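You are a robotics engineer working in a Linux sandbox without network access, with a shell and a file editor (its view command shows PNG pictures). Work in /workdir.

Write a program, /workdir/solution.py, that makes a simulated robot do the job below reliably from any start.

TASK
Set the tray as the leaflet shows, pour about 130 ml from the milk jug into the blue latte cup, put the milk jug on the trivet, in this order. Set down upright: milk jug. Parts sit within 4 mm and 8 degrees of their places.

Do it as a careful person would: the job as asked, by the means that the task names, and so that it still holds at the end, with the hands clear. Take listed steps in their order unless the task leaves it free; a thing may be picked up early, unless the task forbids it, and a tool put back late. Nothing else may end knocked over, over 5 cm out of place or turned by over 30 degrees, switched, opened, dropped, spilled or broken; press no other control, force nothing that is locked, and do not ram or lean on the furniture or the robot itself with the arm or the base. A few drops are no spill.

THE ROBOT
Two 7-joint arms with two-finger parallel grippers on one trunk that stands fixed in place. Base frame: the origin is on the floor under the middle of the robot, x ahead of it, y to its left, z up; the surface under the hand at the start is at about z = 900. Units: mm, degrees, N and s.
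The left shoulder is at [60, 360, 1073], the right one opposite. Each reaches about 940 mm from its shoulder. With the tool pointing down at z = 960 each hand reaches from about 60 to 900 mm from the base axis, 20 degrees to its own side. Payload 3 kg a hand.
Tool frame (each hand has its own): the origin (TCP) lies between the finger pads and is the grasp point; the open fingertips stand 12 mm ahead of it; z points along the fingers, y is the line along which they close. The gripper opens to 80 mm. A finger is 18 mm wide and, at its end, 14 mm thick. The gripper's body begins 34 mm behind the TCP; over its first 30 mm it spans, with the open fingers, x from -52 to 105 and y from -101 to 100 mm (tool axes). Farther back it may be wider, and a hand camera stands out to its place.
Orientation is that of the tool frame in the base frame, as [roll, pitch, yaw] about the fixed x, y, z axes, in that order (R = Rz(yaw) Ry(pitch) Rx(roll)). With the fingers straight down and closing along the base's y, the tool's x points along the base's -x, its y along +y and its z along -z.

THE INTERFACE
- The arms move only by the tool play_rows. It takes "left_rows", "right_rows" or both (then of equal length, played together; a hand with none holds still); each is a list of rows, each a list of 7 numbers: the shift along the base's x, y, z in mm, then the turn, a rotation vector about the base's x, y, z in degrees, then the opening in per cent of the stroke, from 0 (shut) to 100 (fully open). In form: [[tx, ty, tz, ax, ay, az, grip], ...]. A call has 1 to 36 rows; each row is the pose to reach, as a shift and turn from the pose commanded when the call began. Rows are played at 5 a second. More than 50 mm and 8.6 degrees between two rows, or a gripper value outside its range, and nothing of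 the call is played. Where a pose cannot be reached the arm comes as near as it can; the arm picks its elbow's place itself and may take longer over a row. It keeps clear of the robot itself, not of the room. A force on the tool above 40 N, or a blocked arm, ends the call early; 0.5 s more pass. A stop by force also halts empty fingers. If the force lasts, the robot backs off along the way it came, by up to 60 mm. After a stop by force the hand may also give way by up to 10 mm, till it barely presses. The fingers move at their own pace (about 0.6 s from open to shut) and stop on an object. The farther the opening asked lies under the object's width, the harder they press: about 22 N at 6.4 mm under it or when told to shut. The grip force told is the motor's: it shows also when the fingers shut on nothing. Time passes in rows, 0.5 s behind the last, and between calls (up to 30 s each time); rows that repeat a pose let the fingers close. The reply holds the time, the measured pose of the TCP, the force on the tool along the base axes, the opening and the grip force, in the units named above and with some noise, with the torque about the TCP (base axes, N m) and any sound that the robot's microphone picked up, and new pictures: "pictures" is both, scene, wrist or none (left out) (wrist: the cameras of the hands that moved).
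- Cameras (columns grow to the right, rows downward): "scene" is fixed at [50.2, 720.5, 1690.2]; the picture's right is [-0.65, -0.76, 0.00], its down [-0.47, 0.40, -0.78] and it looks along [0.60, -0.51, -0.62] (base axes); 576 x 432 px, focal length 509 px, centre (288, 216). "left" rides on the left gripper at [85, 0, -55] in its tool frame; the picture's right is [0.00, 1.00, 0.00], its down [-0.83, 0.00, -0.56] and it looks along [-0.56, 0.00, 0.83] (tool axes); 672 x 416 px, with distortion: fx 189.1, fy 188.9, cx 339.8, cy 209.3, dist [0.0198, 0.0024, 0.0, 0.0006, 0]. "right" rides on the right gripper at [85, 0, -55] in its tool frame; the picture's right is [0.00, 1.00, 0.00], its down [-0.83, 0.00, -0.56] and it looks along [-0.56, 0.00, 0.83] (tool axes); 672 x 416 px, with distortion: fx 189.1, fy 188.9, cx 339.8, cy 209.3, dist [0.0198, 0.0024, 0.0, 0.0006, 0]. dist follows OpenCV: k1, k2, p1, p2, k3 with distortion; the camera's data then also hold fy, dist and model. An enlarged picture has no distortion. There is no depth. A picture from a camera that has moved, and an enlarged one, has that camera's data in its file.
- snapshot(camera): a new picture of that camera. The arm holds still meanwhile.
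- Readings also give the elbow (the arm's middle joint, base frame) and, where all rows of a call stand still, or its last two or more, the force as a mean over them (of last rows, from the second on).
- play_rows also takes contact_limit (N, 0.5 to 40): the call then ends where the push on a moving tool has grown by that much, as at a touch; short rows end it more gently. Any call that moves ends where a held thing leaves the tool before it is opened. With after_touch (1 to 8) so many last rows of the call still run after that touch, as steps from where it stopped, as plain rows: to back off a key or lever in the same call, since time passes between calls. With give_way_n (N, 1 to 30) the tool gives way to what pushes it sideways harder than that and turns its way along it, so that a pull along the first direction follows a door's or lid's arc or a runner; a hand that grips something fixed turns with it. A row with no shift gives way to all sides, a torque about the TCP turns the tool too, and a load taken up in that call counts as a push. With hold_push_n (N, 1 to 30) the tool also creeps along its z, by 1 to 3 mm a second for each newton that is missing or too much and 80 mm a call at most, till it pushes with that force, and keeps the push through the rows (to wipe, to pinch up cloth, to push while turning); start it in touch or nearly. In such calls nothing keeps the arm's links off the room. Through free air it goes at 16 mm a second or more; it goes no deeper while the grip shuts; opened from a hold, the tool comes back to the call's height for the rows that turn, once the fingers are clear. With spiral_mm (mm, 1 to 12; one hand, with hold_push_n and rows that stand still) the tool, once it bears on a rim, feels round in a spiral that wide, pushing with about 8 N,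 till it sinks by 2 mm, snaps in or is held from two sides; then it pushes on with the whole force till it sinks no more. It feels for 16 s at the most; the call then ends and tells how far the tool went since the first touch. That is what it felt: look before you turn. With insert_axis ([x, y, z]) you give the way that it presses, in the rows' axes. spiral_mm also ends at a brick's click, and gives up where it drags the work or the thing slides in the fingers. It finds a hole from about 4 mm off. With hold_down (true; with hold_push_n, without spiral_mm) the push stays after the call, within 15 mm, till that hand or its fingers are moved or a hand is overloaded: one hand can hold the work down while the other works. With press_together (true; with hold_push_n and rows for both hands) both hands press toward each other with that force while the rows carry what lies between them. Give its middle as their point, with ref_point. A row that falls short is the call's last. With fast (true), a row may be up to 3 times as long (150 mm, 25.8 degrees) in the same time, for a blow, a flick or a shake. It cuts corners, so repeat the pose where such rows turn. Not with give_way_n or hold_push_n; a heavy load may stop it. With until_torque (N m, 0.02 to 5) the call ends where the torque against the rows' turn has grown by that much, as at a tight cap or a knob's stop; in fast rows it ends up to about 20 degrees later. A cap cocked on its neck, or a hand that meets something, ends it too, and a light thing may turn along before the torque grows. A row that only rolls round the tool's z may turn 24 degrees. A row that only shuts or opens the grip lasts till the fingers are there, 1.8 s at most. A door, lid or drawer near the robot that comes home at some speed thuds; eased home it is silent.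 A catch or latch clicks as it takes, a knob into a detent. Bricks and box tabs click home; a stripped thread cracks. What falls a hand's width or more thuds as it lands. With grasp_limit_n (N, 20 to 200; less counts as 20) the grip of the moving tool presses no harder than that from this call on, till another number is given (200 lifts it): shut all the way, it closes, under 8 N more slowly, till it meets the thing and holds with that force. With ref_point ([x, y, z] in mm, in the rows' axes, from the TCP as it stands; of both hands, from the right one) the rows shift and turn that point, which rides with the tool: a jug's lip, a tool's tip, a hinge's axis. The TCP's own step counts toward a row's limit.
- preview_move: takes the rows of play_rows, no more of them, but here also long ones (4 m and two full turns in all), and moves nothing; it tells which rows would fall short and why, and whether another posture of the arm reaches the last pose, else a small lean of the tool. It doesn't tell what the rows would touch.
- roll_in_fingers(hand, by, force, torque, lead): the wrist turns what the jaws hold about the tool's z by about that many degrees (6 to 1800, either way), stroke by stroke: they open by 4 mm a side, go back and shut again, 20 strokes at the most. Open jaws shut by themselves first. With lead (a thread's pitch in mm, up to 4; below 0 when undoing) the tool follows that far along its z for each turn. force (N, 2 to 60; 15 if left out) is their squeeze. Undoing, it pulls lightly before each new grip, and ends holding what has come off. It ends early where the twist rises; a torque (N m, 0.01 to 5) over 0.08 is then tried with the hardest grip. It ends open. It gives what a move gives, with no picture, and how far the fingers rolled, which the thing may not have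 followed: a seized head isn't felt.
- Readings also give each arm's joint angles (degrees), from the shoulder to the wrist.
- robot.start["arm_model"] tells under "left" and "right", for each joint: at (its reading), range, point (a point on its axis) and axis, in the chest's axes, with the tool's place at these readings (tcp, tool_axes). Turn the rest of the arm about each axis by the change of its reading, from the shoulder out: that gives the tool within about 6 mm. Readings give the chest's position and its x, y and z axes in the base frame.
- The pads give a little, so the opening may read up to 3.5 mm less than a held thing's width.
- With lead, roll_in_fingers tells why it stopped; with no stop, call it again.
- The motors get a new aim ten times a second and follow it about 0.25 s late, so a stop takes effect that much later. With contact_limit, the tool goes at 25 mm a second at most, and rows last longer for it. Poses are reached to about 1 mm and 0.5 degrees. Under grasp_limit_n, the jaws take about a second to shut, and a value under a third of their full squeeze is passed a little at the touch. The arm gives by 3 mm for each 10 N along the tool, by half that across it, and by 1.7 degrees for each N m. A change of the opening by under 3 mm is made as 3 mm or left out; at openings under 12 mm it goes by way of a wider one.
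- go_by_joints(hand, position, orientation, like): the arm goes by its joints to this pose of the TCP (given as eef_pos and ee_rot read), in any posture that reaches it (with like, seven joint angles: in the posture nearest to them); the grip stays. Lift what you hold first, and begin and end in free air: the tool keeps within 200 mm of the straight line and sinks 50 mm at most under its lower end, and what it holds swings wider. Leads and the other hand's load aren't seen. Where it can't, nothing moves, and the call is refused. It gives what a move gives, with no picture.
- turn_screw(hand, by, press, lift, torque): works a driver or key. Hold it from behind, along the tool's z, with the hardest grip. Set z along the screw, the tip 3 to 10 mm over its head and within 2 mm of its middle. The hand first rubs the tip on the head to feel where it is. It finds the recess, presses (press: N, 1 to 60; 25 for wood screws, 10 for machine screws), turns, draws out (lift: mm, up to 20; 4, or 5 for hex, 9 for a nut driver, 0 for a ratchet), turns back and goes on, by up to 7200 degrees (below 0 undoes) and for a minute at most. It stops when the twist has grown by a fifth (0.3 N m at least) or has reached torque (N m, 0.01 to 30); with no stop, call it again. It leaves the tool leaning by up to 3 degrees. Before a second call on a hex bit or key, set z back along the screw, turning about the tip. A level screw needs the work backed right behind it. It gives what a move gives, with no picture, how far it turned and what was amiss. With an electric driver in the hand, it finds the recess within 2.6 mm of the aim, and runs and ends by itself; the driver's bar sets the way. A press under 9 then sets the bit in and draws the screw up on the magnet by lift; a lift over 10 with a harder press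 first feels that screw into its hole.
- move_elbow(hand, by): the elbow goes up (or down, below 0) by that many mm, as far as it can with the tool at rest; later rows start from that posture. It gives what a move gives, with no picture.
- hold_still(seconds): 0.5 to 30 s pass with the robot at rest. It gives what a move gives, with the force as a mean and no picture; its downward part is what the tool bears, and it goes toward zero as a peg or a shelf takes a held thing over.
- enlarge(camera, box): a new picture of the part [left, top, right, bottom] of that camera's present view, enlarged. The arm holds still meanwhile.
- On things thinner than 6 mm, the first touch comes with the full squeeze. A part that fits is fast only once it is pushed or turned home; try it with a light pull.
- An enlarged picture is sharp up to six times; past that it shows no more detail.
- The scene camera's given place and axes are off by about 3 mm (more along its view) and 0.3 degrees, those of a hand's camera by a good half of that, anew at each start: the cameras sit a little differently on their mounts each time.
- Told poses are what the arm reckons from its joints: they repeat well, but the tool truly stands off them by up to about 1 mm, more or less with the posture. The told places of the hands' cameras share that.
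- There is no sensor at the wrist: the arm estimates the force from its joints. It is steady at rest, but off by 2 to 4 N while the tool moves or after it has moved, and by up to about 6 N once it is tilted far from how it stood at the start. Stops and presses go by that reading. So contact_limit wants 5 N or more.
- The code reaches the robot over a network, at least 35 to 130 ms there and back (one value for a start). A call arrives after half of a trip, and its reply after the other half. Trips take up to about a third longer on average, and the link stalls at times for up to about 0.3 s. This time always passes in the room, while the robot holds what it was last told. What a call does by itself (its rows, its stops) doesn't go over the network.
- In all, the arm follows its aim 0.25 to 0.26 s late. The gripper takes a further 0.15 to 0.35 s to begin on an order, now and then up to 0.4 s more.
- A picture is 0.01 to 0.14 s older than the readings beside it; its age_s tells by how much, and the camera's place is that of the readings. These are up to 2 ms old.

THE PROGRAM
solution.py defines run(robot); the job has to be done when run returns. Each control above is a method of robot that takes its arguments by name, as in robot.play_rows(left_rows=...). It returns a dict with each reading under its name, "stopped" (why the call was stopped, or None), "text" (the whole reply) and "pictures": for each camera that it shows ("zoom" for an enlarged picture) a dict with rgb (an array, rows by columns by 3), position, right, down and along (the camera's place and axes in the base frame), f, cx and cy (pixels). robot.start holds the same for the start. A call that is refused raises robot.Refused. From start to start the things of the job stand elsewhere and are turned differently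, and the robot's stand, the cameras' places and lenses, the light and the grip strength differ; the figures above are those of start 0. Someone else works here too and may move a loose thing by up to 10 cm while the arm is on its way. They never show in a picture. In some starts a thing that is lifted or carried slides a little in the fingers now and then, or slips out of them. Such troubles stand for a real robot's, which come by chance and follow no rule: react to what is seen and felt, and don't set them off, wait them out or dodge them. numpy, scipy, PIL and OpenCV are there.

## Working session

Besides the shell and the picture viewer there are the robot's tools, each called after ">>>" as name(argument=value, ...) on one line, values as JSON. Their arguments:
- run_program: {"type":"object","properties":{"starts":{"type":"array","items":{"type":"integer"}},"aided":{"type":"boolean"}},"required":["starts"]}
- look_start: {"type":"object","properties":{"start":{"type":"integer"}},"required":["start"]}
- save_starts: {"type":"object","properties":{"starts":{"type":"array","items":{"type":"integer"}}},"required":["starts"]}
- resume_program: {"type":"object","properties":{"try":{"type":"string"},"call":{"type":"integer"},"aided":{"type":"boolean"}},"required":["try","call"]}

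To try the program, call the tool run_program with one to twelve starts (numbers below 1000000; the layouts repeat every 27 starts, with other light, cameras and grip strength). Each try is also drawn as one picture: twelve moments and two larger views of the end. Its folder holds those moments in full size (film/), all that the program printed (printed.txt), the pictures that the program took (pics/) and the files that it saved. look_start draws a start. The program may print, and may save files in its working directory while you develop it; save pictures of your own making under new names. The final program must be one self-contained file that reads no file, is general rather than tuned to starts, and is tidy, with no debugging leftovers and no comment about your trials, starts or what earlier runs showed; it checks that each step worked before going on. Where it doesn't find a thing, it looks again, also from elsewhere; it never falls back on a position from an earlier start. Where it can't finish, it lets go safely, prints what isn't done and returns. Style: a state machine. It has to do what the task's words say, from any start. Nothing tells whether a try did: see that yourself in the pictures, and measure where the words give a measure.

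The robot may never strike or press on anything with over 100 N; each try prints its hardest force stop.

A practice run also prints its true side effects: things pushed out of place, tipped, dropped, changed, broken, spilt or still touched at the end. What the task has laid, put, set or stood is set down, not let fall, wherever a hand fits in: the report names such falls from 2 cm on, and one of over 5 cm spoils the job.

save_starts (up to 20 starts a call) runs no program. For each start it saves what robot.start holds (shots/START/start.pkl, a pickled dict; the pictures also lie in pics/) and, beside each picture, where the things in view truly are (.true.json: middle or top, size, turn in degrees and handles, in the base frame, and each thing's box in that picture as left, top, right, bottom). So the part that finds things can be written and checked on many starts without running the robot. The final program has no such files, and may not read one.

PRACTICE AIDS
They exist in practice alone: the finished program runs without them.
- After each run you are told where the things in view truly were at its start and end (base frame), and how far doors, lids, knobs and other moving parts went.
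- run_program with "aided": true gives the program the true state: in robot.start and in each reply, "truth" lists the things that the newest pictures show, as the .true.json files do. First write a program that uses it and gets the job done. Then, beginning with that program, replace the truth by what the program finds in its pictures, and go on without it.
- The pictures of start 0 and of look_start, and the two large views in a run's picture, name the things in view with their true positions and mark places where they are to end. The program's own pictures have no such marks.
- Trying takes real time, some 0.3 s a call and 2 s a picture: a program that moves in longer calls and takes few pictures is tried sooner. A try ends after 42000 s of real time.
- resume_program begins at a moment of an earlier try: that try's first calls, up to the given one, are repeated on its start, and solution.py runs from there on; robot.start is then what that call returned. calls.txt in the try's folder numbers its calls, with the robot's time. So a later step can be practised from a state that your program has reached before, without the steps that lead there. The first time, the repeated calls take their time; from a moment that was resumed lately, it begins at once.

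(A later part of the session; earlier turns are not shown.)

```bash
cd /workdir; cat src/50_fit.py src/55_looks.py
```

```text
# ---------------------------------------------------------------- fitting shapes to pictures

TOP, SIDE, INSIDE = (0, 1), (1, 0), (-1, 0)
CHANCE = 0.28   # the share of edges that any picture bears out

# A pose; the share of the edges in sight that the pictures bear out; and how far all its edges outdo chance.
Match = namedtuple("Match", "pose share evidence")


def edge(corners, z=0.0, faces=(TOP, SIDE), spacing=3.0, weight=1.0):
    """Points on a line through the corners, each with its direction, its two faces and its weight.

    A face is given by how far it looks out (to the right of the line) and up. An edge shows where one of its
    faces is turned to the eye.
    """
    corners = vec(corners)
    if corners.shape[1] == 2:
        corners = np.column_stack([corners, np.full(len(corners), z)])
    way = np.concatenate([[0], np.cumsum(length(np.diff(corners, axis=0)))])
    count = max(2, round(way[-1] / spacing))
    stops = (np.arange(count) + 0.5) * way[-1] / count
    before, points, after = [np.stack([np.interp(stops + d, way, c) for c in corners.T], -1) for d in (-0.3, 0, 0.3)]
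    along = unit(after - before)
    out = unit(np.cross(along, UP))
    normals = [np.broadcast_to(f if len(f) == 3 else f[0] * out + f[1] * UP, out.shape) for f in (faces[0], faces[-1])]
    return np.column_stack([points, along, *normals, np.full(count, weight)])


def oval(x, y=None, middle=(0, 0), span=(0, 360)):
    angle = np.radians(np.linspace(*span, 145))
    return middle + np.stack([x * np.cos(angle), (y or x) * np.sin(angle)], -1)


def oblong(x, y, radius=0.0, middle=(0, 0)):
    arcs = [oval(radius, middle=vec(sx * (x - radius), sy * (y - radius)) + middle, span=(90 * i, 90 * i + 90))
            for i, (sx, sy) in enumerate(((1, 1), (-1, 1), (-1, -1), (1, -1)))]
    return np.concatenate(arcs + [arcs[0][:1]])


class Look:
    """How a thing shows in pictures.

    It is fitted by its edges, or by the outline of a smooth bulk. It is first spotted by a round patch
    (x, z and radius) of some tint: ranges of lightness, redness and blueness, as logarithms against the counter.
    A thing too faint for that has its ways to lie listed, and is tried in each of them everywhere.
    """

    def __init__(self, edges=(), bulk=None, patch=(0, 0, 0), tint=None, spins=(0,), lean=0, lies=None):
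        self.edges = np.concatenate(edges) if edges else None
        self.bulk, self.tint, self.spins, self.lean, self.lies = bulk, tint, spins, lean, lies
        self.patch, self.radius = vec(patch[0], 0, patch[1]), patch[2]
        points = bulk if bulk is not None else self.edges[:, :3]
        self.middle = vec(0, 0, np.mean(points[:, 2]))
        self.size = length(points - self.middle).max()
        self.enough = 0.2 if self.size < 100 else 0.07
        self.least_weight = 0.55 * self.edges[:, -1].sum() if edges else 0.0
        self.freedom = vec(100, 100, 6 if self.size < 100 else 0.5, lean / 2 + 0.3, lean / 2 + 0.3, 30)

    def seen_from(self, poses, eye):
        """For each pose the edge points, their directions and their weights (none where hidden), in the room."""
        eyes = (eye - place_of(poses))[:, None] @ poses[:, :3, :3]
        if self.bulk is not None:
            ray = unit(eyes - self.middle)
            first = unit(np.cross(ray, (0.6, 0.8, 0)))
            circle = oval(1.0)[:-1:4]
            outward = circle[:, :1] * first + circle[:, 1:] * np.cross(ray, first)
            points = self.bulk[np.argmax(outward @ self.bulk.T, -1)]
            along, weights = np.cross(ray, outward), np.ones(points.shape[:2])
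        else:
            points, along, one, other, weights = np.split(self.edges, (3, 6, 9, 12), 1)
            rays = unit(eyes - points)
            facing = np.maximum((rays * one).sum(-1), (rays * other).sum(-1))
            weights = weights[:, 0] * np.clip(8 * facing, 0, 1)
        return apply(poses, points), along @ np.swapaxes(poses[:, :3, :3], 1, 2), weights

    def in_sight(self, pose, view, solids):
        """Whether a view would show enough of its edges."""
        points, _, weights = self.seen_from(pose[None], view.eye)
        return (weights * view.shows(points, solids)).sum() > self.enough * weights.sum()

    def likeness(self, colours):
        """How well each colour goes with the tint, from 0 to 1."""
        red, green, blue = np.moveaxis(np.log(colours + 0.025), -1, 0)
        tints = np.stack([(red + green + blue) / 3, red - green, blue - green], -1)
        low, high = vec(self.tint).T
        return np.exp(-0.5 * length((tints - np.clip(tints, low, high)) / (0.25, 0.05, 0.07)) ** 2)

    def tinted(self, poses, views, solids=()):
        """For each pose, how much of the patch has the right tint."""
        spread = np.concatenate([oval(part * self.radius)[:-1:18] for part in (0.3, 0.55, 0.75)])
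        points = apply(poses, self.patch + np.column_stack([spread, np.zeros(len(spread))]))
        seen = np.array([view.shows(points, solids) for view in views])
        alike = np.array([self.likeness(view.sample(view.project(points), 1.4)) for view in views])
        return (seen * alike).sum((0, 2)) / np.maximum(seen.sum((0, 2)), 4)


def summits(merit, width, count):
    """The rows and the columns of the highest peaks."""
    peaks = np.argwhere((merit >= cv2.dilate(merit, np.ones((width, width)))) & (merit > 0.15 * merit.max() + 0.002))
    return tuple(peaks[np.argsort(-merit[tuple(peaks.T)])[:count]].T)


def spots(look, views, middle, half):
    """The likeliest places of a thing's patch on a level square: well tinted, with edges all round."""
    step = look.radius / 5
    line = step * np.arange(-int(half / step) - 7, int(half / step) + 8)
    points = middle + np.stack([*np.meshgrid(line, line), np.zeros((len(line),) * 2)], -1)
    total, seen = np.zeros((2, len(line), len(line)))
    for view in views:
        colours = view.sample(view.project(points), 0.4 * step * np.median(view.scale(points)))
        shown = view.shows(points).astype(np.float32)
        down, across = np.gradient(np.log(colours + 0.1), axis=(0, 1))
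        ringed = 0.0
        for x, y in oval(1.0)[:-1:12]:
            change = length(x * across + y * down) ** 2
            clear = cv2.dilate(change / (change + 0.07 ** 2), np.ones((3, 3)))
            ringed += np.roll(clear, (-round(5 * y), -round(5 * x)), (0, 1)) / 12
        cover = cv2.blur(shown, (9, 9)) ** 2
        total += cover * ringed ** 2 * np.sqrt(cv2.blur(look.likeness(colours) * shown, (7, 7)) + 1e-6)
        seen += cover
    return points[7:-7, 7:-7][summits(blurred(total / np.maximum(seen, 1), 1.0)[7:-7, 7:-7], 7, 8)]


def glance(look, poses, view, shifts=np.zeros((1, 2))):
    """How well the picture's grain follows the thing's edges, for each shift in pixels and each pose."""
    points, along, weights = [part[:, ::3] for part in look.seen_from(poses, view.eye)]
    pixels = view.project(points)
    x, y = np.moveaxis(unit(view.project(points + 0.1 * along) - pixels), -1, 0)
    doubled = np.stack([x * x - y * y, 2 * x * y], -1) * (weights / weights.sum(1, keepdims=True))[..., None]
    found = view.sample(np.float32(shifts[:, None, None]) + np.float32(pixels), view.scale(points).mean(), grain)
    return np.einsum("spek,pek->sp", found, np.float32(doubled))


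def sweep(look, views, middle, half):
    """The likeliest poses of a faint thing within the square, which is gone through block by block."""
    block, found = np.stack(grid(range(-30, 30, 3), range(-30, 30, 3), (0,)), -1), []
    for x, y in zip(*grid(*[np.arange(-half, half + 30, 60)] * 2)):
        poses = shift(middle[0] + x, middle[1] + y) @ look.lies
        centre = at(poses, *look.middle).mean(0)
        total, seen = np.zeros((len(block), len(poses))), np.zeros((len(block), 1))
        for view in views:
            shown = view.shows(centre + block)
            if shown.any():
                pixels = view.project(centre + block[shown])
                tinted = np.sqrt(look.likeness(view.sample(pixels, 3.0)))[:, None]
                total[shown] += tinted * glance(look, poses, view, pixels - view.project(centre))
                seen[shown] += 1
        merits = total / np.maximum(seen, 1.5)
        for i in np.ravel_multi_index(summits(merits.max(1).reshape(20, 20), 3, 4), (20, 20)):
            found.append((merits[i].max(), frame(block[i]) @ poses[np.argmax(merits[i])]))
    return [pose for _, pose in sorted(found, key=lambda pair: -pair[0])[:14]]


def nearest_edges(view, pixels, normals, reach):
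    """How far along each normal the picture has an edge, and how sure that is; the reach is in pixels."""
    step = max(reach / 2, 0.7)
    stops = step * np.arange(-7, 8, dtype=np.float32)
    pixels, normals = pixels[..., None, :].astype(np.float32), normals[..., None, :].astype(np.float32)
    colours = view.sample(pixels + normals * stops[:, None], 0.7 * step)
    change = (colours[..., 2:, :] - colours[..., :-2, :]) / (colours.mean(-2, keepdims=True) + 0.1)
    change = change + 1.5 * (change - change.mean(-1, keepdims=True))
    before, after = np.roll(change, 1, 1), np.roll(change, -1, 1)
    contrast = np.sqrt(squared((2 * change + before + after) / 4) / 3)
    clutter = np.minimum(squared(change - before), squared(change - after))[..., 1:-1] / 3
    left, middle, right = contrast[..., :-2], contrast[..., 1:-1], contrast[..., 2:]
    peaks = (middle >= left) & (middle > right)
    bend = np.maximum(4 * middle - 2 * left - 2 * right, 1e-6)
    offsets = stops[2:-2] + step * np.clip((right - left) / bend, -0.5, 0.5)
    clear = middle ** 2 / (middle ** 2 + 0.04 ** 2 + (0.3 * contrast.max(-1, keepdims=True)) ** 2 + 2 * clutter)
    votes = peaks * clear * np.exp(-0.5 * (offsets / reach) ** 2)
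    sharp = votes ** 2
    return (sharp * offsets).sum(-1) / (sharp.sum(-1) + 1e-9), votes.max(-1)


def fit(look, starts, views, reach, doubt, solids=(), drift=1.0, anchor=None):
    """Moves each start pose till the thing's edges lie on those in the views. Returns the matches, the best first.

    The reach (mm) is how far off a start may be, the doubt how freely it may shift (mm) and turn (degrees) away from
    the anchor, or else from itself. Each view may drift a little, as the cameras are not quite where they are told.
    """
    poses, count = np.array(starts), 6 + 3 * len(views)
    anchor = starts if anchor is None else anchor
    centres = at(poses, *look.middle)
    play = []
    for view in views:
        sideways = (0.3 + 0.002 * length(view.eye - centres.mean(0))) * view.scale(centres).mean()
        play += [sideways, sideways, 0.25 / look.size]
    stiffness = 1 / np.concatenate([doubt[:3], np.radians(doubt[3:]), drift * vec(play) + 1e-6]) ** 2
    drifts = np.zeros((len(poses), len(views), 3))
    for radius in np.concatenate([np.geomspace(reach, 0.5, int(3 * np.log2(reach / 0.5)) + 2), [0.5, 0.5]]):
        centres = at(poses, *look.middle)
        moved = np.concatenate([centres - at(anchor, *look.middle), np.radians(turn_between(anchor, poses)),
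                                drifts.reshape(len(poses), -1)], 1)
        matrix, pull = np.tile(np.diag(stiffness), (len(poses), 1, 1)), -stiffness * moved
        borne, shown, whole = np.zeros((3, len(poses)))
        for i, view in enumerate(views):
            points, along, weights = look.seen_from(poses, view.eye)
            whole += np.maximum(weights.sum(1), look.least_weight)
            weights = weights * view.shows(points, solids)
            pixels = view.project(points)
            normals = unit(view.project(points + 0.1 * along) - pixels)[..., ::-1] * (1, -1)
            spread = max(radius * np.median(view.scale(centres)), 1.2)
            outward = pixels - view.project(centres)[:, None]
            drifted = pixels + drifts[:, i, None, :2] + drifts[:, i, None, 2:] * outward
            offsets, sure = nearest_edges(view, drifted, normals, spread)
            deeper = -(normals * (pixels - view.middle)).sum(-1, keepdims=True) / view.focal
            slope = view.scale(points)[..., None] * np.concatenate([normals, deeper], -1) @ view.camera[:3, :3].T
            rates = np.zeros(points.shape[:2] + (count,))
            rates[..., :3], rates[..., 3:6] = slope, np.cross(points - centres[:, None], slope)
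            rates[..., 6 + 3 * i:8 + 3 * i], rates[..., 8 + 3 * i] = normals, (normals * outward).sum(-1)
            trusted = rates * (weights * sure * 40 / weights.shape[1] / spread ** 2)[..., None]
            matrix += np.swapaxes(trusted, 1, 2) @ rates
            pull += (trusted * offsets[..., None]).sum(1)
            borne, shown = borne + (weights * sure).sum(1), shown + weights.sum(1)
        change = np.linalg.solve(matrix, pull[..., None])[..., 0]
        poses = frame(change[:, :3]) @ about(centres, turn(np.degrees(change[:, 3:6]))) @ poses
        drifts += change[:, 6:].reshape(drifts.shape)
    shares = borne / np.maximum(shown, 1.75 * look.enough * whole + 1e-9)
    evidence = (borne - CHANCE * shown) / (whole + 1e-9)
    return [Match(poses[i], shares[i], evidence[i]) for i in np.argsort(-evidence)]


def jitter(pose, look, millimetres, degrees=0.0, count=12):
    """The pose, and others close to it."""
    noise = np.random.default_rng(0).normal(size=(count, 6)) * np.minimum(np.arange(count), 1)[:, None]
    centre = at(pose, *look.middle)
    return frame(noise[:, :3] * millimetres) @ about(centre, turn(noise[:, 3:] * degrees)) @ pose


def best_fit(look, starts, views, reach, doubt, solids=(), drift=1.0, anchor=None):
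    """The best match from these starts, polished."""
    rough = fit(look, starts, views, reach, doubt, solids, drift, anchor)[0].pose
    close = jitter(rough, look, np.minimum(doubt[:3] / 2, 1.3), np.minimum(doubt[3:] / 2, 1.5))
    return fit(look, close, views, 1.0, doubt, solids, drift, rough if anchor is None else anchor)[0]


def identify(look, starts, views, reach, solids):
    """The best fit of a thing that lies loose, and how much its edges and its tint speak for it."""
    pose, share, _ = best_fit(look, starts, views, reach, look.freedom, solids)
    if look.lies is not None and views:
        share *= np.clip(np.mean([glance(look, pose[None], view) for view in views]) / 0.27, 0, 1)
    return pose, share * min(1.0, 2.5 * look.tinted(pose[None], views, solids)[0])


def leanings(angle, count):
    """Turns by that angle about level axes all round."""
    return turn(place_of(rz(np.linspace(0, 360, count, endpoint=False)) @ shift(x=angle)))


def search(look, views, middle, half):
    """Poses that the thing may have within the square, each with how well it shows."""
    if look.lies is not None:
        guesses = [jitter(pose, look, 1.5, 8) for pose in sweep(look, views, middle, half)]
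    else:
        leans = np.concatenate([[frame()], leanings(look.lean, 6)])[:7 if look.lean else 1]
        turns = (leans[:, None] @ rz(vec(look.spins))).reshape(-1, 4, 4) @ frame(-look.patch)
        guesses = [frame(spot) @ turns for spot in spots(look, views, middle + look.patch * UP, half)]
    found = []
    for starts in guesses:
        showing = [view for view in views if view.shows(at(starts[0], *look.patch))]
        if showing:
            if look.lies is None:
                starts = fit(look, starts, showing, look.radius / 3, look.freedom)[0].pose @ rz(vec(look.spins))
            found.append(identify(look, starts, showing, look.radius / 10 + 1, ()))
    return found


def face_up(pose):
    """The pose of the sugar cube, taken from the face that it most nearly stands on."""
    turns = frame(axes=Rotation.create_group("O").as_matrix())
    poses = pose @ shift(z=8) @ turns @ shift(z=-8)
    return poses[np.argmin(tilt_of(poses) + 0.01 * length(turn_between(pose, poses)))]
def dish_edges(rim, z, floor, foot):
    return [edge(oval(rim), z), edge(oval(rim - 2.5), z, (TOP, INSIDE), weight=0.5),
            edge(oval(floor), 8, [(-0.85, 0.53)], weight=0.6), edge(oval(foot), 0, [(0.85, -0.45)], weight=0.3)]


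def recess_edges(corners):
    return [edge(corners, 16, [TOP], 6), edge(corners, 11, [INSIDE], 6, 0.5)]


def mirrored(corners):
    return np.concatenate([corners, vec(corners)[::-1] * (1, -1, 1)])


def level(corners, z):
    return np.column_stack([corners, np.full(len(corners), z)])


ALL_ROUND = range(0, 360, 15)
CUP_HANDLE = [(49, -13, 63), (54, -9.5, 62), (61, -7.5, 62), (72, -7, 61), (79, -6.8, 58)]
JUG_SPOUT = [(-28.6, 28.6, 109.6), (-36, 20.5, 110), (-42, 14.5, 110), (-50, 9, 109), (-56, 4, 108.5), (-57.5, 0, 108)]
# The lump stands on the counter, on the board or in its dish, or it leans on the board's edge.
LUMP_LIES = (np.concatenate([shift(z=vec(COUNTER_TOP, BOARD_TOP, BOARD_TOP + 8.5) + 8),
                             shift(z=COUNTER_TOP + 12.5) @ leanings(28, 8)])[:, None]
             @ rz(np.arange(0, 90, 15)) @ shift(z=-8)).reshape(-1, 4, 4)
LOOKS = {
    MACHINE: Look([edge([(-21, -175), (-21, 86)], 63, spacing=8),
                   edge([(-57, -175), (-57, 86)], 8, [(-1, 0, 0)], 10, 0.7),
                   *[edge([(-52, y), (20, y)], 63, [TOP], 4) for y in (-178, 88.5)],
                   *[edge([(-38, y), (20, y)], 58, [TOP], 5, 0.6) for y in (-196, 106)],
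                   *[edge([(-57, y, 12), (-57, y, 55)], faces=[(-1, 0, 0)], spacing=5) for y in (-178, 88.5)]]),
    TRAY: Look([edge(oblong(165, 95, 14), 16, spacing=10), edge(oblong(165, 95, 14), 0, [SIDE], 14, 0.5),
                *recess_edges(oval(31.5, middle=(-78, 0))), *recess_edges(oval(21.3, middle=(48, 34))),
                *recess_edges(oval(16.3, middle=(122, 34))), *recess_edges(oblong(64.7, 13.7, 13.7, (80, -52)))],
               patch=(70, 16, 95), tint=((-1.7, -0.6), (0.15, 0.42), (-0.28, 0)), spins=range(0, 360, 30)),
    TRIVET: Look([edge(oval(56), 7.7, spacing=6), edge(oval(55.6), 0, [SIDE], 6, 0.5),
                  edge(oval(50), 8, [TOP], 8, 0.5), edge(oval(48), 8, [TOP], 8, 0.5)],
                 patch=(0, 8, 56), tint=((-1.3, -0.5), (0.2, 0.4), (-0.6, -0.25)), lean=3),
    SAUCER: Look([edge(oval(70), 21, spacing=6), edge(oval(67.5), 21, [TOP], 6)],
                 patch=(0, 21, 70), tint=((-0.8, 0.5), (-0.1, 0.08), (-0.08, 0.3)), lean=15),
    BISCUIT_DISH: Look(dish_edges(28.85, 21.7, 17.8, 19.2),
                       patch=(0, 17, 29), tint=((-2.3, -0.5), (-0.8, -0.17), (-0.35, 0.1)), lean=30),
    SUGAR_DISH: Look(dish_edges(23.8, 18.8, 14, 14.7),
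                     patch=(0, 15, 24), tint=((-2.5, -0.5), (-0.7, 0), (0.3, 1.3)), lean=30),
    BISCUIT: Look(bulk=np.concatenate([level(oval(r), z) for r, z in (
                      (14.3, 0), (16.5, 2.6), (16.3, 7.8), (13.7, 13.5), (8, 17.5), (2, 19))]),
                  patch=(0, 8, 16), tint=((-1.4, -0.3), (0.18, 0.4), (-0.7, -0.32)), lean=30),
    SUGAR: Look([edge(oblong(7.83, 7.83), 15.85, spacing=2), edge(oblong(7.8, 7.8), 0.15, [SIDE], 2, 0.7),
                 *[edge([(7.8 * x, 7.8 * y, 0), (7.8 * x, 7.8 * y, 16)], faces=[(x, 0, 0), (0, y, 0)], spacing=2)
                   for x in (-1, 1) for y in (-1, 1)]],
                patch=(0, 12, 10), tint=((-1, 0.3), (-0.16, 0.07), (-0.08, 0.42)), spins=(0, 30, 60), lean=30,
                lies=LUMP_LIES),
    SPOON: Look([edge(oval(16.7, 11.2, (-44, 0), (12, 348)), 6.5),
                 edge([(-10, 1.85), (-28, 1.85)], 6), edge([(-28, -1.85), (-10, -1.85)], 6),
                 edge(oblong(35, 4.9, 1, (25.3, 0)), 7.5, weight=0.6),
                 edge(oblong(35, 4.9, 1, (25.3, 0)), 0.5, [SIDE], weight=0.4)],
                patch=(-44, 6, 13), tint=((-1.5, 0.5), (-0.1, 0.1), (-0.1, 0.3)), spins=ALL_ROUND),
    CUP: Look([edge(oval(49.9, span=(18, 342)), 64, spacing=5), edge(oval(46), 64, (TOP, INSIDE), 5, 0.6),
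               edge(CUP_HANDLE, spacing=2.5, weight=1.5), edge(mirrored(CUP_HANDLE)[5:], spacing=2.5, weight=1.5)],
              patch=(0, 64, 50), tint=((-3, -0.8), (-0.7, 0.3), (0.3, 1.5)), spins=ALL_ROUND),
    JUG: Look([edge(np.concatenate([level(oval(40.4, span=(-135, 135)), 109.6), mirrored(JUG_SPOUT)]), spacing=4),
               edge(oval(43), 0, [SIDE], 6, 0.5), edge([(45, -9), (72, -9)], 102.3), edge([(72, 9), (45, 9)], 102.3),
               *[edge([(74.7, y, 100), (74.7, y, 34)], faces=[(1, 0, 0), (0, y / 9, 0)], spacing=4) for y in (-9, 9)]],
              patch=(0, 109, 41), tint=((-1.2, 0.5), (-0.1, 0.15), (-0.15, 0.2)), spins=ALL_ROUND),
}
OPEN_FINGERS = Look([edge(vec(line) * (1, side, 1), faces=[(1, 0, 0)], spacing=1) for side in (-1, 1) for line in (
    [(9.6, 40, 8.7), (9.6, 52.5, 8.7)], [(9.7, 48.8, -5.6), (9.7, 48.8, 7.9)], [(9.7, 53.7, -5.6), (9.7, 53.7, 7.9)],
    [(-6.7, 47.5, -6.7), (8.3, 47.5, -6.7)], [(-7.5, 39.5, -6.3), (-7.5, 46.5, -6.3)],
    [(9.9, 48.6, -8.1), (9.9, 55.6, -19.1)], [(9.9, 56.2, -8.1), (9.9, 61.6, -16.6)],
    [(-8.5, 48.2, -8.3), (-8.5, 54.2, -17.8)])])
```

```bash
cd /workdir; cat src/60_scout.py src/90_service.py
```

```text
# ---------------------------------------------------------------- finding things

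# Where the left camera stands, from what it looks at (the right one opposite), and how much wider it then searches.
VIEWPOINTS = [((-140, 195, 420), 1.0), ((-40, 170, 340), 1.4), ((-270, 190, 330), 1.9)]
LOOKOUTS = {"left": shift(400, 300, 1290) @ EMPTY, "right": shift(400, -120, 1290) @ EMPTY}
SHOWS_WELL = 0.4


class Scout:
    """Finds the things with the cameras on the hands, and keeps the room up to date."""

    def __init__(self, room):
        self.room, self.arms = room, room.arms
        self.letdowns = []

    def survey(self):
        """Finds the tray, then what stands behind it, then what lies to its right."""
        room = self.room
        counter = np.stack(grid(range(300, 830, 8), range(-160, 500, 8), (COUNTER_TOP,)), -1)
        for arm in self.arms:
            arm.asked_opening = FULL_OPENING
            room.move(arm, [LOOKOUTS[arm.side]])
        for arm in self.arms:
            arm.camera.calibrate(counter, counter[(counter[:, 0] > 480) & (counter[:, 1] < 420)])
        if not self.spot(TRAY, self.views(counter, self.arms), counter.mean(0), 400):
            self.find([TRAY], counter.mean(0), 300)
        tray = place_of(room.poses[TRAY])
        self.find([CUP, JUG, MACHINE], tray + (170, -10, 0), 190, stand_off=(-70, -30, 0))
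        self.track(TRAY, self.arms)
        self.find([SAUCER, BISCUIT_DISH, SUGAR_DISH, SPOON, BISCUIT, SUGAR], tray + (30, -370, 9), 230)
        self.find([TRIVET], tray + (280, -270, 0), 150, stand_off=(-150, 0, 0))

    def post(self, arm, eye, points):
        """Brings a hand's camera near the eye, to look at the points. Returns whether it got there."""
        other = self.room.other(arm)
        stands = arm.camera.stands(eye, points, self.room.obstacles(arm), other.blinds() if other.held else [])
        return self.room.move(arm, stands[:6])

    def station(self, middle, half, eye):
        """Posts the free hands on both sides of a square, first the one that has to give way."""
        leftward = middle[1] > np.mean([place_of(arm.pose)[1] for arm in self.arms])
        for arm in self.arms if leftward else self.arms[::-1]:
            if not arm.held:
                side = 1 if arm.side == "left" else -1
                self.post(arm, middle + eye * (1, side, 1), square(middle, min(half, 170)))

    def views(self, points, arms):
        return [arm.camera.view(points, self.room.other(arm).blinds()) for arm in arms if arm.camera.faces(points)]

    def close_ups(self, name, pose, arms):
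        skin = np.concatenate([solid.skin(30) for solid in SHAPES[name]])
        return self.views(apply(pose, skin + 14 * unit(skin - LOOKS[name].middle)), arms)

    def blinds(self, name):
        """What may hide the thing."""
        return self.room.things([name, PLACES.get(name, (None,))[0]])

    def find(self, names, middle, half, stand_off=(0, 0, 0)):
        """Searches for things round the middle; those that don't show, further out and from elsewhere."""
        for eye, growth in VIEWPOINTS:
            self.station(middle + stand_off, half, vec(eye))
            reach = half * growth
            count = int(np.ceil(2 * reach / max(260, 7 * min(LOOKS[name].size for name in names))))
            steps = reach * ((2 * np.arange(count) + 1) / count - 1)
            views = [view for x, y in zip(*grid(steps, steps))
                     for view in self.views(square(middle + (x, y, 15), reach / count + 15), self.arms)]
            names = [name for name in names if not (
                self.spot_machine(growth) if name == MACHINE else self.spot(name, views, middle, reach))]
            if not names:
                return
        raise Missing(f"can't find the {' or the '.join(names)}")

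    def find_again(self, name):
        """Searches for a thing that is no longer where it was: near there, and then all over the counter."""
        poses = self.room.poses
        self.letdowns.append((name, at(poses[name], *LOOKS[name].middle)))
        height = UP * (COUNTER_TOP if name in (TRAY, TRIVET, CUP, JUG) else BOARD_TOP)
        try:
            self.find([name], place_of(poses[name]) * (1, 1, 0) + height, 130)
        except Missing:
            self.find([name], place_of(poses[TRAY]) * (1, 1, 0) + (30, -250, 0) + height, 280)

    def letdowns_at(self, name, pose):
        """How often the thing has been missed at that place."""
        middle = at(pose, *LOOKS[name].middle)
        return sum(what == name and length(where - middle) < 10 for what, where in self.letdowns)

    def review(self, names):
        """Looks at things that stand together from above, and searches for those that have gone."""
        places = np.array([place_of(self.room.poses[name]) for name in names])
        self.station((places.min(0) + places.max(0)) / 2, 150, vec(VIEWPOINTS[0][0]))
        for name in names:
            is_covered = name == TRIVET and self.room.riders(name)
            if self.track(name, self.arms) is False and not is_covered:
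                self.find_again(name)

    def credit(self, name, pose):
        """How likely it is that the thing lies there, for all else that is known."""
        room, middle = self.room, at(pose, *LOOKS[name].middle)[None]
        is_sunk = middle[0, 2] < COUNTER_TOP + (-3 if name == TRIVET else 3)
        if is_sunk or room.machine is not None and clearance(room.furniture()[:4], middle) < -10:
            return 0.0
        credit = 0.93 ** self.letdowns_at(name, pose)
        if name in PLACES and PLACES[name][0] in room.poses and length(place_of(pose - room.goal(name))) > 12:
            others = room.things([name, *room.riders(name)])
            credit *= 0.7 if clearance(others, place_of(pose)[None] + 3 * UP) < -0.5 else 1.0
        return credit

    def spot(self, name, views, middle, half):
        """Looks for the thing in the views, then closely at the likeliest places. Returns whether it is there."""
        look = LOOKS[name]
        found = [(merit * self.credit(name, pose), pose) for pose, merit in search(look, views, middle, half)]
        found.sort(key=lambda pair: -pair[0])
        best, most = None, SHOWS_WELL
        for merit, pose in found[:3]:
            if merit > max(0.25, 0.8 * found[0][0]):
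                close_ups = self.close_ups(name, pose, self.arms)
                starts = jitter(pose, look, np.minimum(look.freedom[:3], 1.5), np.minimum(look.freedom[3:], 6), 20)
                pose, close_merit = identify(look, starts, close_ups, 2.0, self.blinds(name) if name == TRAY else ())
                merit = (merit + 2 * close_merit * self.credit(name, pose)) / 3
                if merit > most:
                    best, most = pose, merit
        if best is not None:
            self.room.note(name, face_up(best) if name == SUGAR else best)
        return best is not None

    def spot_machine(self, growth):
        """Looks for the machine's drip tray behind the tray, the cup and the jug."""
        room, look = self.room, LOOKS[MACHINE]
        behind = {TRAY: (305, 108, 0), CUP: (120, 56, 0), JUG: (133, 180, 0)}
        guess = np.median([place_of(room.poses[name]) + behind[name] for name in behind if name in room.poses], 0)
        guess[2], reach = COUNTER_TOP, 42 * growth
        views = self.views(guess + np.stack(grid((-120, 50), (-230, 140), (0, 70)), -1), self.arms)
        starts = frame(guess) @ shift(*grid(np.arange(-reach, reach, 7), np.arange(-reach, reach, 10)))
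        best = max(fit(look, starts, views, 3, vec(20, 20, 1.5, 0.1, 0.1, 1), room.things()),
                   key=lambda match: match.share - length(place_of(match.pose) - guess) / 600)
        if best.share > SHOWS_WELL:
            room.machine = best.pose
        return best.share > SHOWS_WELL

    def track(self, name, arms, views=None):
        """Looks whether a thing is about where it is believed to be, and notes where just.

        Returns whether it is, or None if too little of it is in sight to tell.
        """
        look, belief, blinds = LOOKS[name], self.room.pose(name), self.blinds(name)
        views = [view for view in views or self.close_ups(name, belief, arms) if look.in_sight(belief, view, blinds)]
        if not views:
            return None
        loose = bool(look.lean or self.room.holder(name))
        sway = 5 if loose and look.bulk is None else 0.4
        close = vec(6, 6, 4 if name == SPOON else 1.2, sway, sway, 6 if loose else 3)
        far = vec(24, 24, look.freedom[2], *close[3:] * (3 if loose else (1, 1, 4)))
        drift = len(views) > 1
        starts = jitter(belief, look, close[:3] / 3.5, close[3:] / 2)
        match = best_fit(look, starts, views, 2.0, close, blinds, drift, belief)
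        if self.room.holder(name) and look.size < 40:
            still = fit(look, belief[None], views, 1.0, close / 3, blinds, drift)[0]
            match = match if match.evidence > still.evidence + 0.06 else still
        starts = jitter(belief, look, far[:3] / 3.5, far[3:] / 2, 36)
        starts = np.concatenate([starts, match.pose @ rz(vec(look.spins))])
        rival = best_fit(look, starts, views, 3.5, far, blinds, drift)
        pose, share, _ = rival if rival.evidence > match.evidence + 0.05 else match
        if share < SHOWS_WELL:
            return False
        if len(look.spins) == 1:
            pose = pose @ rz(-lean_and_spin(inverse(belief) @ pose)[1])
        self.room.note(name, face_up(pose) if name == SUGAR and not self.room.holder(name) else pose)
        return True

    def crumbs(self):
        """The bearing of dark specks on the counter that reach to the trivet's rim, or None if there are none."""
        outward = place_of(rz(np.arange(0, 360, 0.5)) @ shift(x=1))
        middle = place_of(self.room.poses[TRIVET]) * (1, 1, 0) + (COUNTER_TOP + 1.5) * UP
        points = middle + np.arange(58, 64)[:, None, None] * outward
        blinds, specks = self.room.things(), np.zeros(points.shape[:2], bool)
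        for view in self.views(points[-1], self.arms):
            light = view.sample(view.project(points), 0.7).sum(-1)
            specks |= (light < 0.7 * grey_closing(light, (1, 21), mode="wrap")) & view.shows(points, blinds)
        return bearing(specks.sum(0) @ outward) if specks.sum() > 24 else None
# ---------------------------------------------------------------- the job

SURVEY, INSPECTION = "survey", "inspection"
PATIENCE = 8


class Service:
    """The job as a state machine: each state is a method that returns the next state."""

    def __init__(self, robot):
        link = Link(robot)
        self.room = Room([Arm(link, side) for side in ("left", "right")])
        self.scout = Scout(self.room)
        self.pourer = Pourer(self.scout)
        self.step, self.errand = SURVEY, None
        self.done, self.given_up, self.lost = set(), set(), []
        self.setbacks = dict.fromkeys([SURVEY, INSPECTION, TRIVET, *PLACES], 0)
        self.bumped = self.stuck = False

    def run(self):
        state = self.choose_step
        while state:
            try:
                state = state()
            except (Trouble, ArithmeticError, LookupError, ValueError) as trouble:
                state = self.take_setback(trouble)
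        self.report()

    def choose_step(self):
        """The first step that is neither done nor given up. The tray is inspected before the pour and at the end."""
        self.errand = None
        steps = [SURVEY, *[name for name in PLACES if name != JUG], TRIVET, JUG]
        steps.insert(len(steps) - (JUG not in self.done), INSPECTION)
        self.step = next((step for step in steps if step not in self.done | self.given_up), None)
        if self.step is None or SURVEY in self.given_up:
            return self.finish
        if self.step not in PLACES:
            return {SURVEY: self.survey, TRIVET: self.look_for_crumbs, INSPECTION: self.inspect}[self.step]
        needed = CUP if self.step == JUG else PLACES[self.step][0]
        if needed in PLACES and self.room.offset(needed)[0] > 12:
            self.given_up.add(self.step)
            return self.choose_step
        must_turn = self.step == JUG and not JugErrand.is_ready(self.room, not self.pourer.is_done)
        self.errand = JugTurning(self.scout) if must_turn else errand_for(self.step, self.scout)
        return self.plan

    def survey(self):
        self.scout.survey()
        self.done.add(SURVEY)
        return self.choose_step

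    def look_for_crumbs(self):
        self.scout.review([TRIVET])
        crumbs = None if self.room.riders(TRIVET) else self.scout.crumbs()
        if crumbs is None:
            self.done.add(TRIVET)
            return self.choose_step
        self.errand = TrivetSliding(self.scout, crumbs)
        return self.plan

    def plan(self):
        if not self.errand.plan(self.setbacks[self.step]):
            for arm in self.room.arms:
                self.room.park(arm)
            self.errand.slack = 1.8
            if not self.errand.plan(self.setbacks[self.step]):
                self.lost.append(self.step)
                raise Trouble(f"there is no way to take the {self.step}")
        return self.approach

    def must_pour(self):
        return isinstance(self.errand, JugErrand) and not self.pourer.is_done

    def is_loaded(self):
        return any(arm.held for arm in self.room.arms)

    def approach(self):
        if self.must_pour():
            self.pourer.post_watcher()
        else:
            self.errand.make_room()
        self.errand.approach()
        return self.take

    def take(self):
        self.errand.take()
        return self.pour if self.must_pour() else self.carry

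    def pour(self):
        self.pourer.come_up()
        self.errand.make_sure()
        self.pourer.pour()
        if not self.pourer.is_done:
            raise Trouble(f"only {self.pourer.milk:.0f} ml are in the cup")
        self.errand.make_room()
        self.errand.make_sure()
        return self.carry

    def carry(self):
        self.errand.carry()
        return self.set_down

    def set_down(self):
        self.errand.set_down()
        return self.check

    def check(self):
        if not self.errand.check():
            raise Trouble(f"the {self.step} doesn't sit right")
        if not isinstance(self.errand, JugTurning):
            self.done.add(self.step)
            self.done.discard(INSPECTION)
        return self.choose_step

    def inspect(self):
        """Looks over what has been placed; what has since left its place is to be done again."""
        placed = [name for name in PLACES if name in self.done]
        self.scout.review([TRAY] + [name for name in placed if name != JUG])
        if JUG in placed:
            self.scout.review([TRIVET, JUG])
        self.done -= {name for name in placed if not errand_for(name, self.scout).is_in_place(2.0)}
        self.done.add(INSPECTION)
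        return self.choose_step

    def take_setback(self, trouble):
        print(f"{self.step or 'end'}: {trouble}")
        if self.step is None:
            return None
        self.setbacks[self.step] += 1
        self.bumped |= isinstance(trouble, Stopped)
        self.stuck |= isinstance(trouble, Stuck)
        if isinstance(trouble, Lost):
            self.lost.append(trouble.name)
        if isinstance(trouble, Moved) and trouble.name == TRIVET:
            self.done.discard(TRIVET)
        return self.recover if self.setbacks[self.step] < 2 * PATIENCE else self.finish

    def recover(self):
        """Gets the hand into a safe state: clear of the things, or with its load securely held."""
        errand, worn_out = self.errand, self.setbacks[self.step] >= PATIENCE
        needs_hand = self.step == JUG and TRIVET not in self.done | self.given_up
        if errand and errand.arm:
            if errand.arm.held and not errand.holds():
                self.lost.append(errand.name)
                self.bumped = False
            elif errand.arm.held and not (worn_out or needs_hand or errand.engaged):
                return self.search
            elif errand.arm.held:
                errand.put_back()
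                self.lost.append(errand.name)
            errand.release(self.room.pose(errand.name))
        if worn_out:
            self.given_up.add(self.step)
            self.lost.clear()
        return self.search

    def search(self):
        """Frees an arm that is stuck and finds again what is missing; after a bump, looks everything over."""
        if self.stuck:
            self.stuck = False
            self.room.untangle()
        if self.bumped and SURVEY in self.done:
            self.bumped = False
            for name in [name for name in self.room.poses if not self.room.holder(name) and name not in self.lost]:
                self.scout.review([name])
        if self.lost and self.is_loaded():
            self.errand.withdraw()
        while self.lost:
            self.scout.find_again(self.lost[0])
            self.lost = [name for name in self.lost if name != self.lost[0]]
        if not self.is_loaded():
            return self.choose_step
        if self.must_pour():
            self.pourer.post_watcher()
            return self.pour
        self.errand.make_room()
        return self.carry

    def finish(self):
        self.step = None
        if self.is_loaded():
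            self.errand.put_back()
        for arm in self.room.arms:
            self.room.park(arm)
        for arm in self.room.arms:
            self.room.move(arm, [arm.home])

    def report(self):
        undone = [f"the {name} is not in its place" for name in PLACES if name not in self.done]
        if not self.pourer.is_done:
            undone.append("the milk is not poured")
        print("Not done: " + "; ".join(undone) if undone else f"Done, with {self.pourer.milk:.0f} ml of milk.")


def run(robot):
    Service(robot).run()
```

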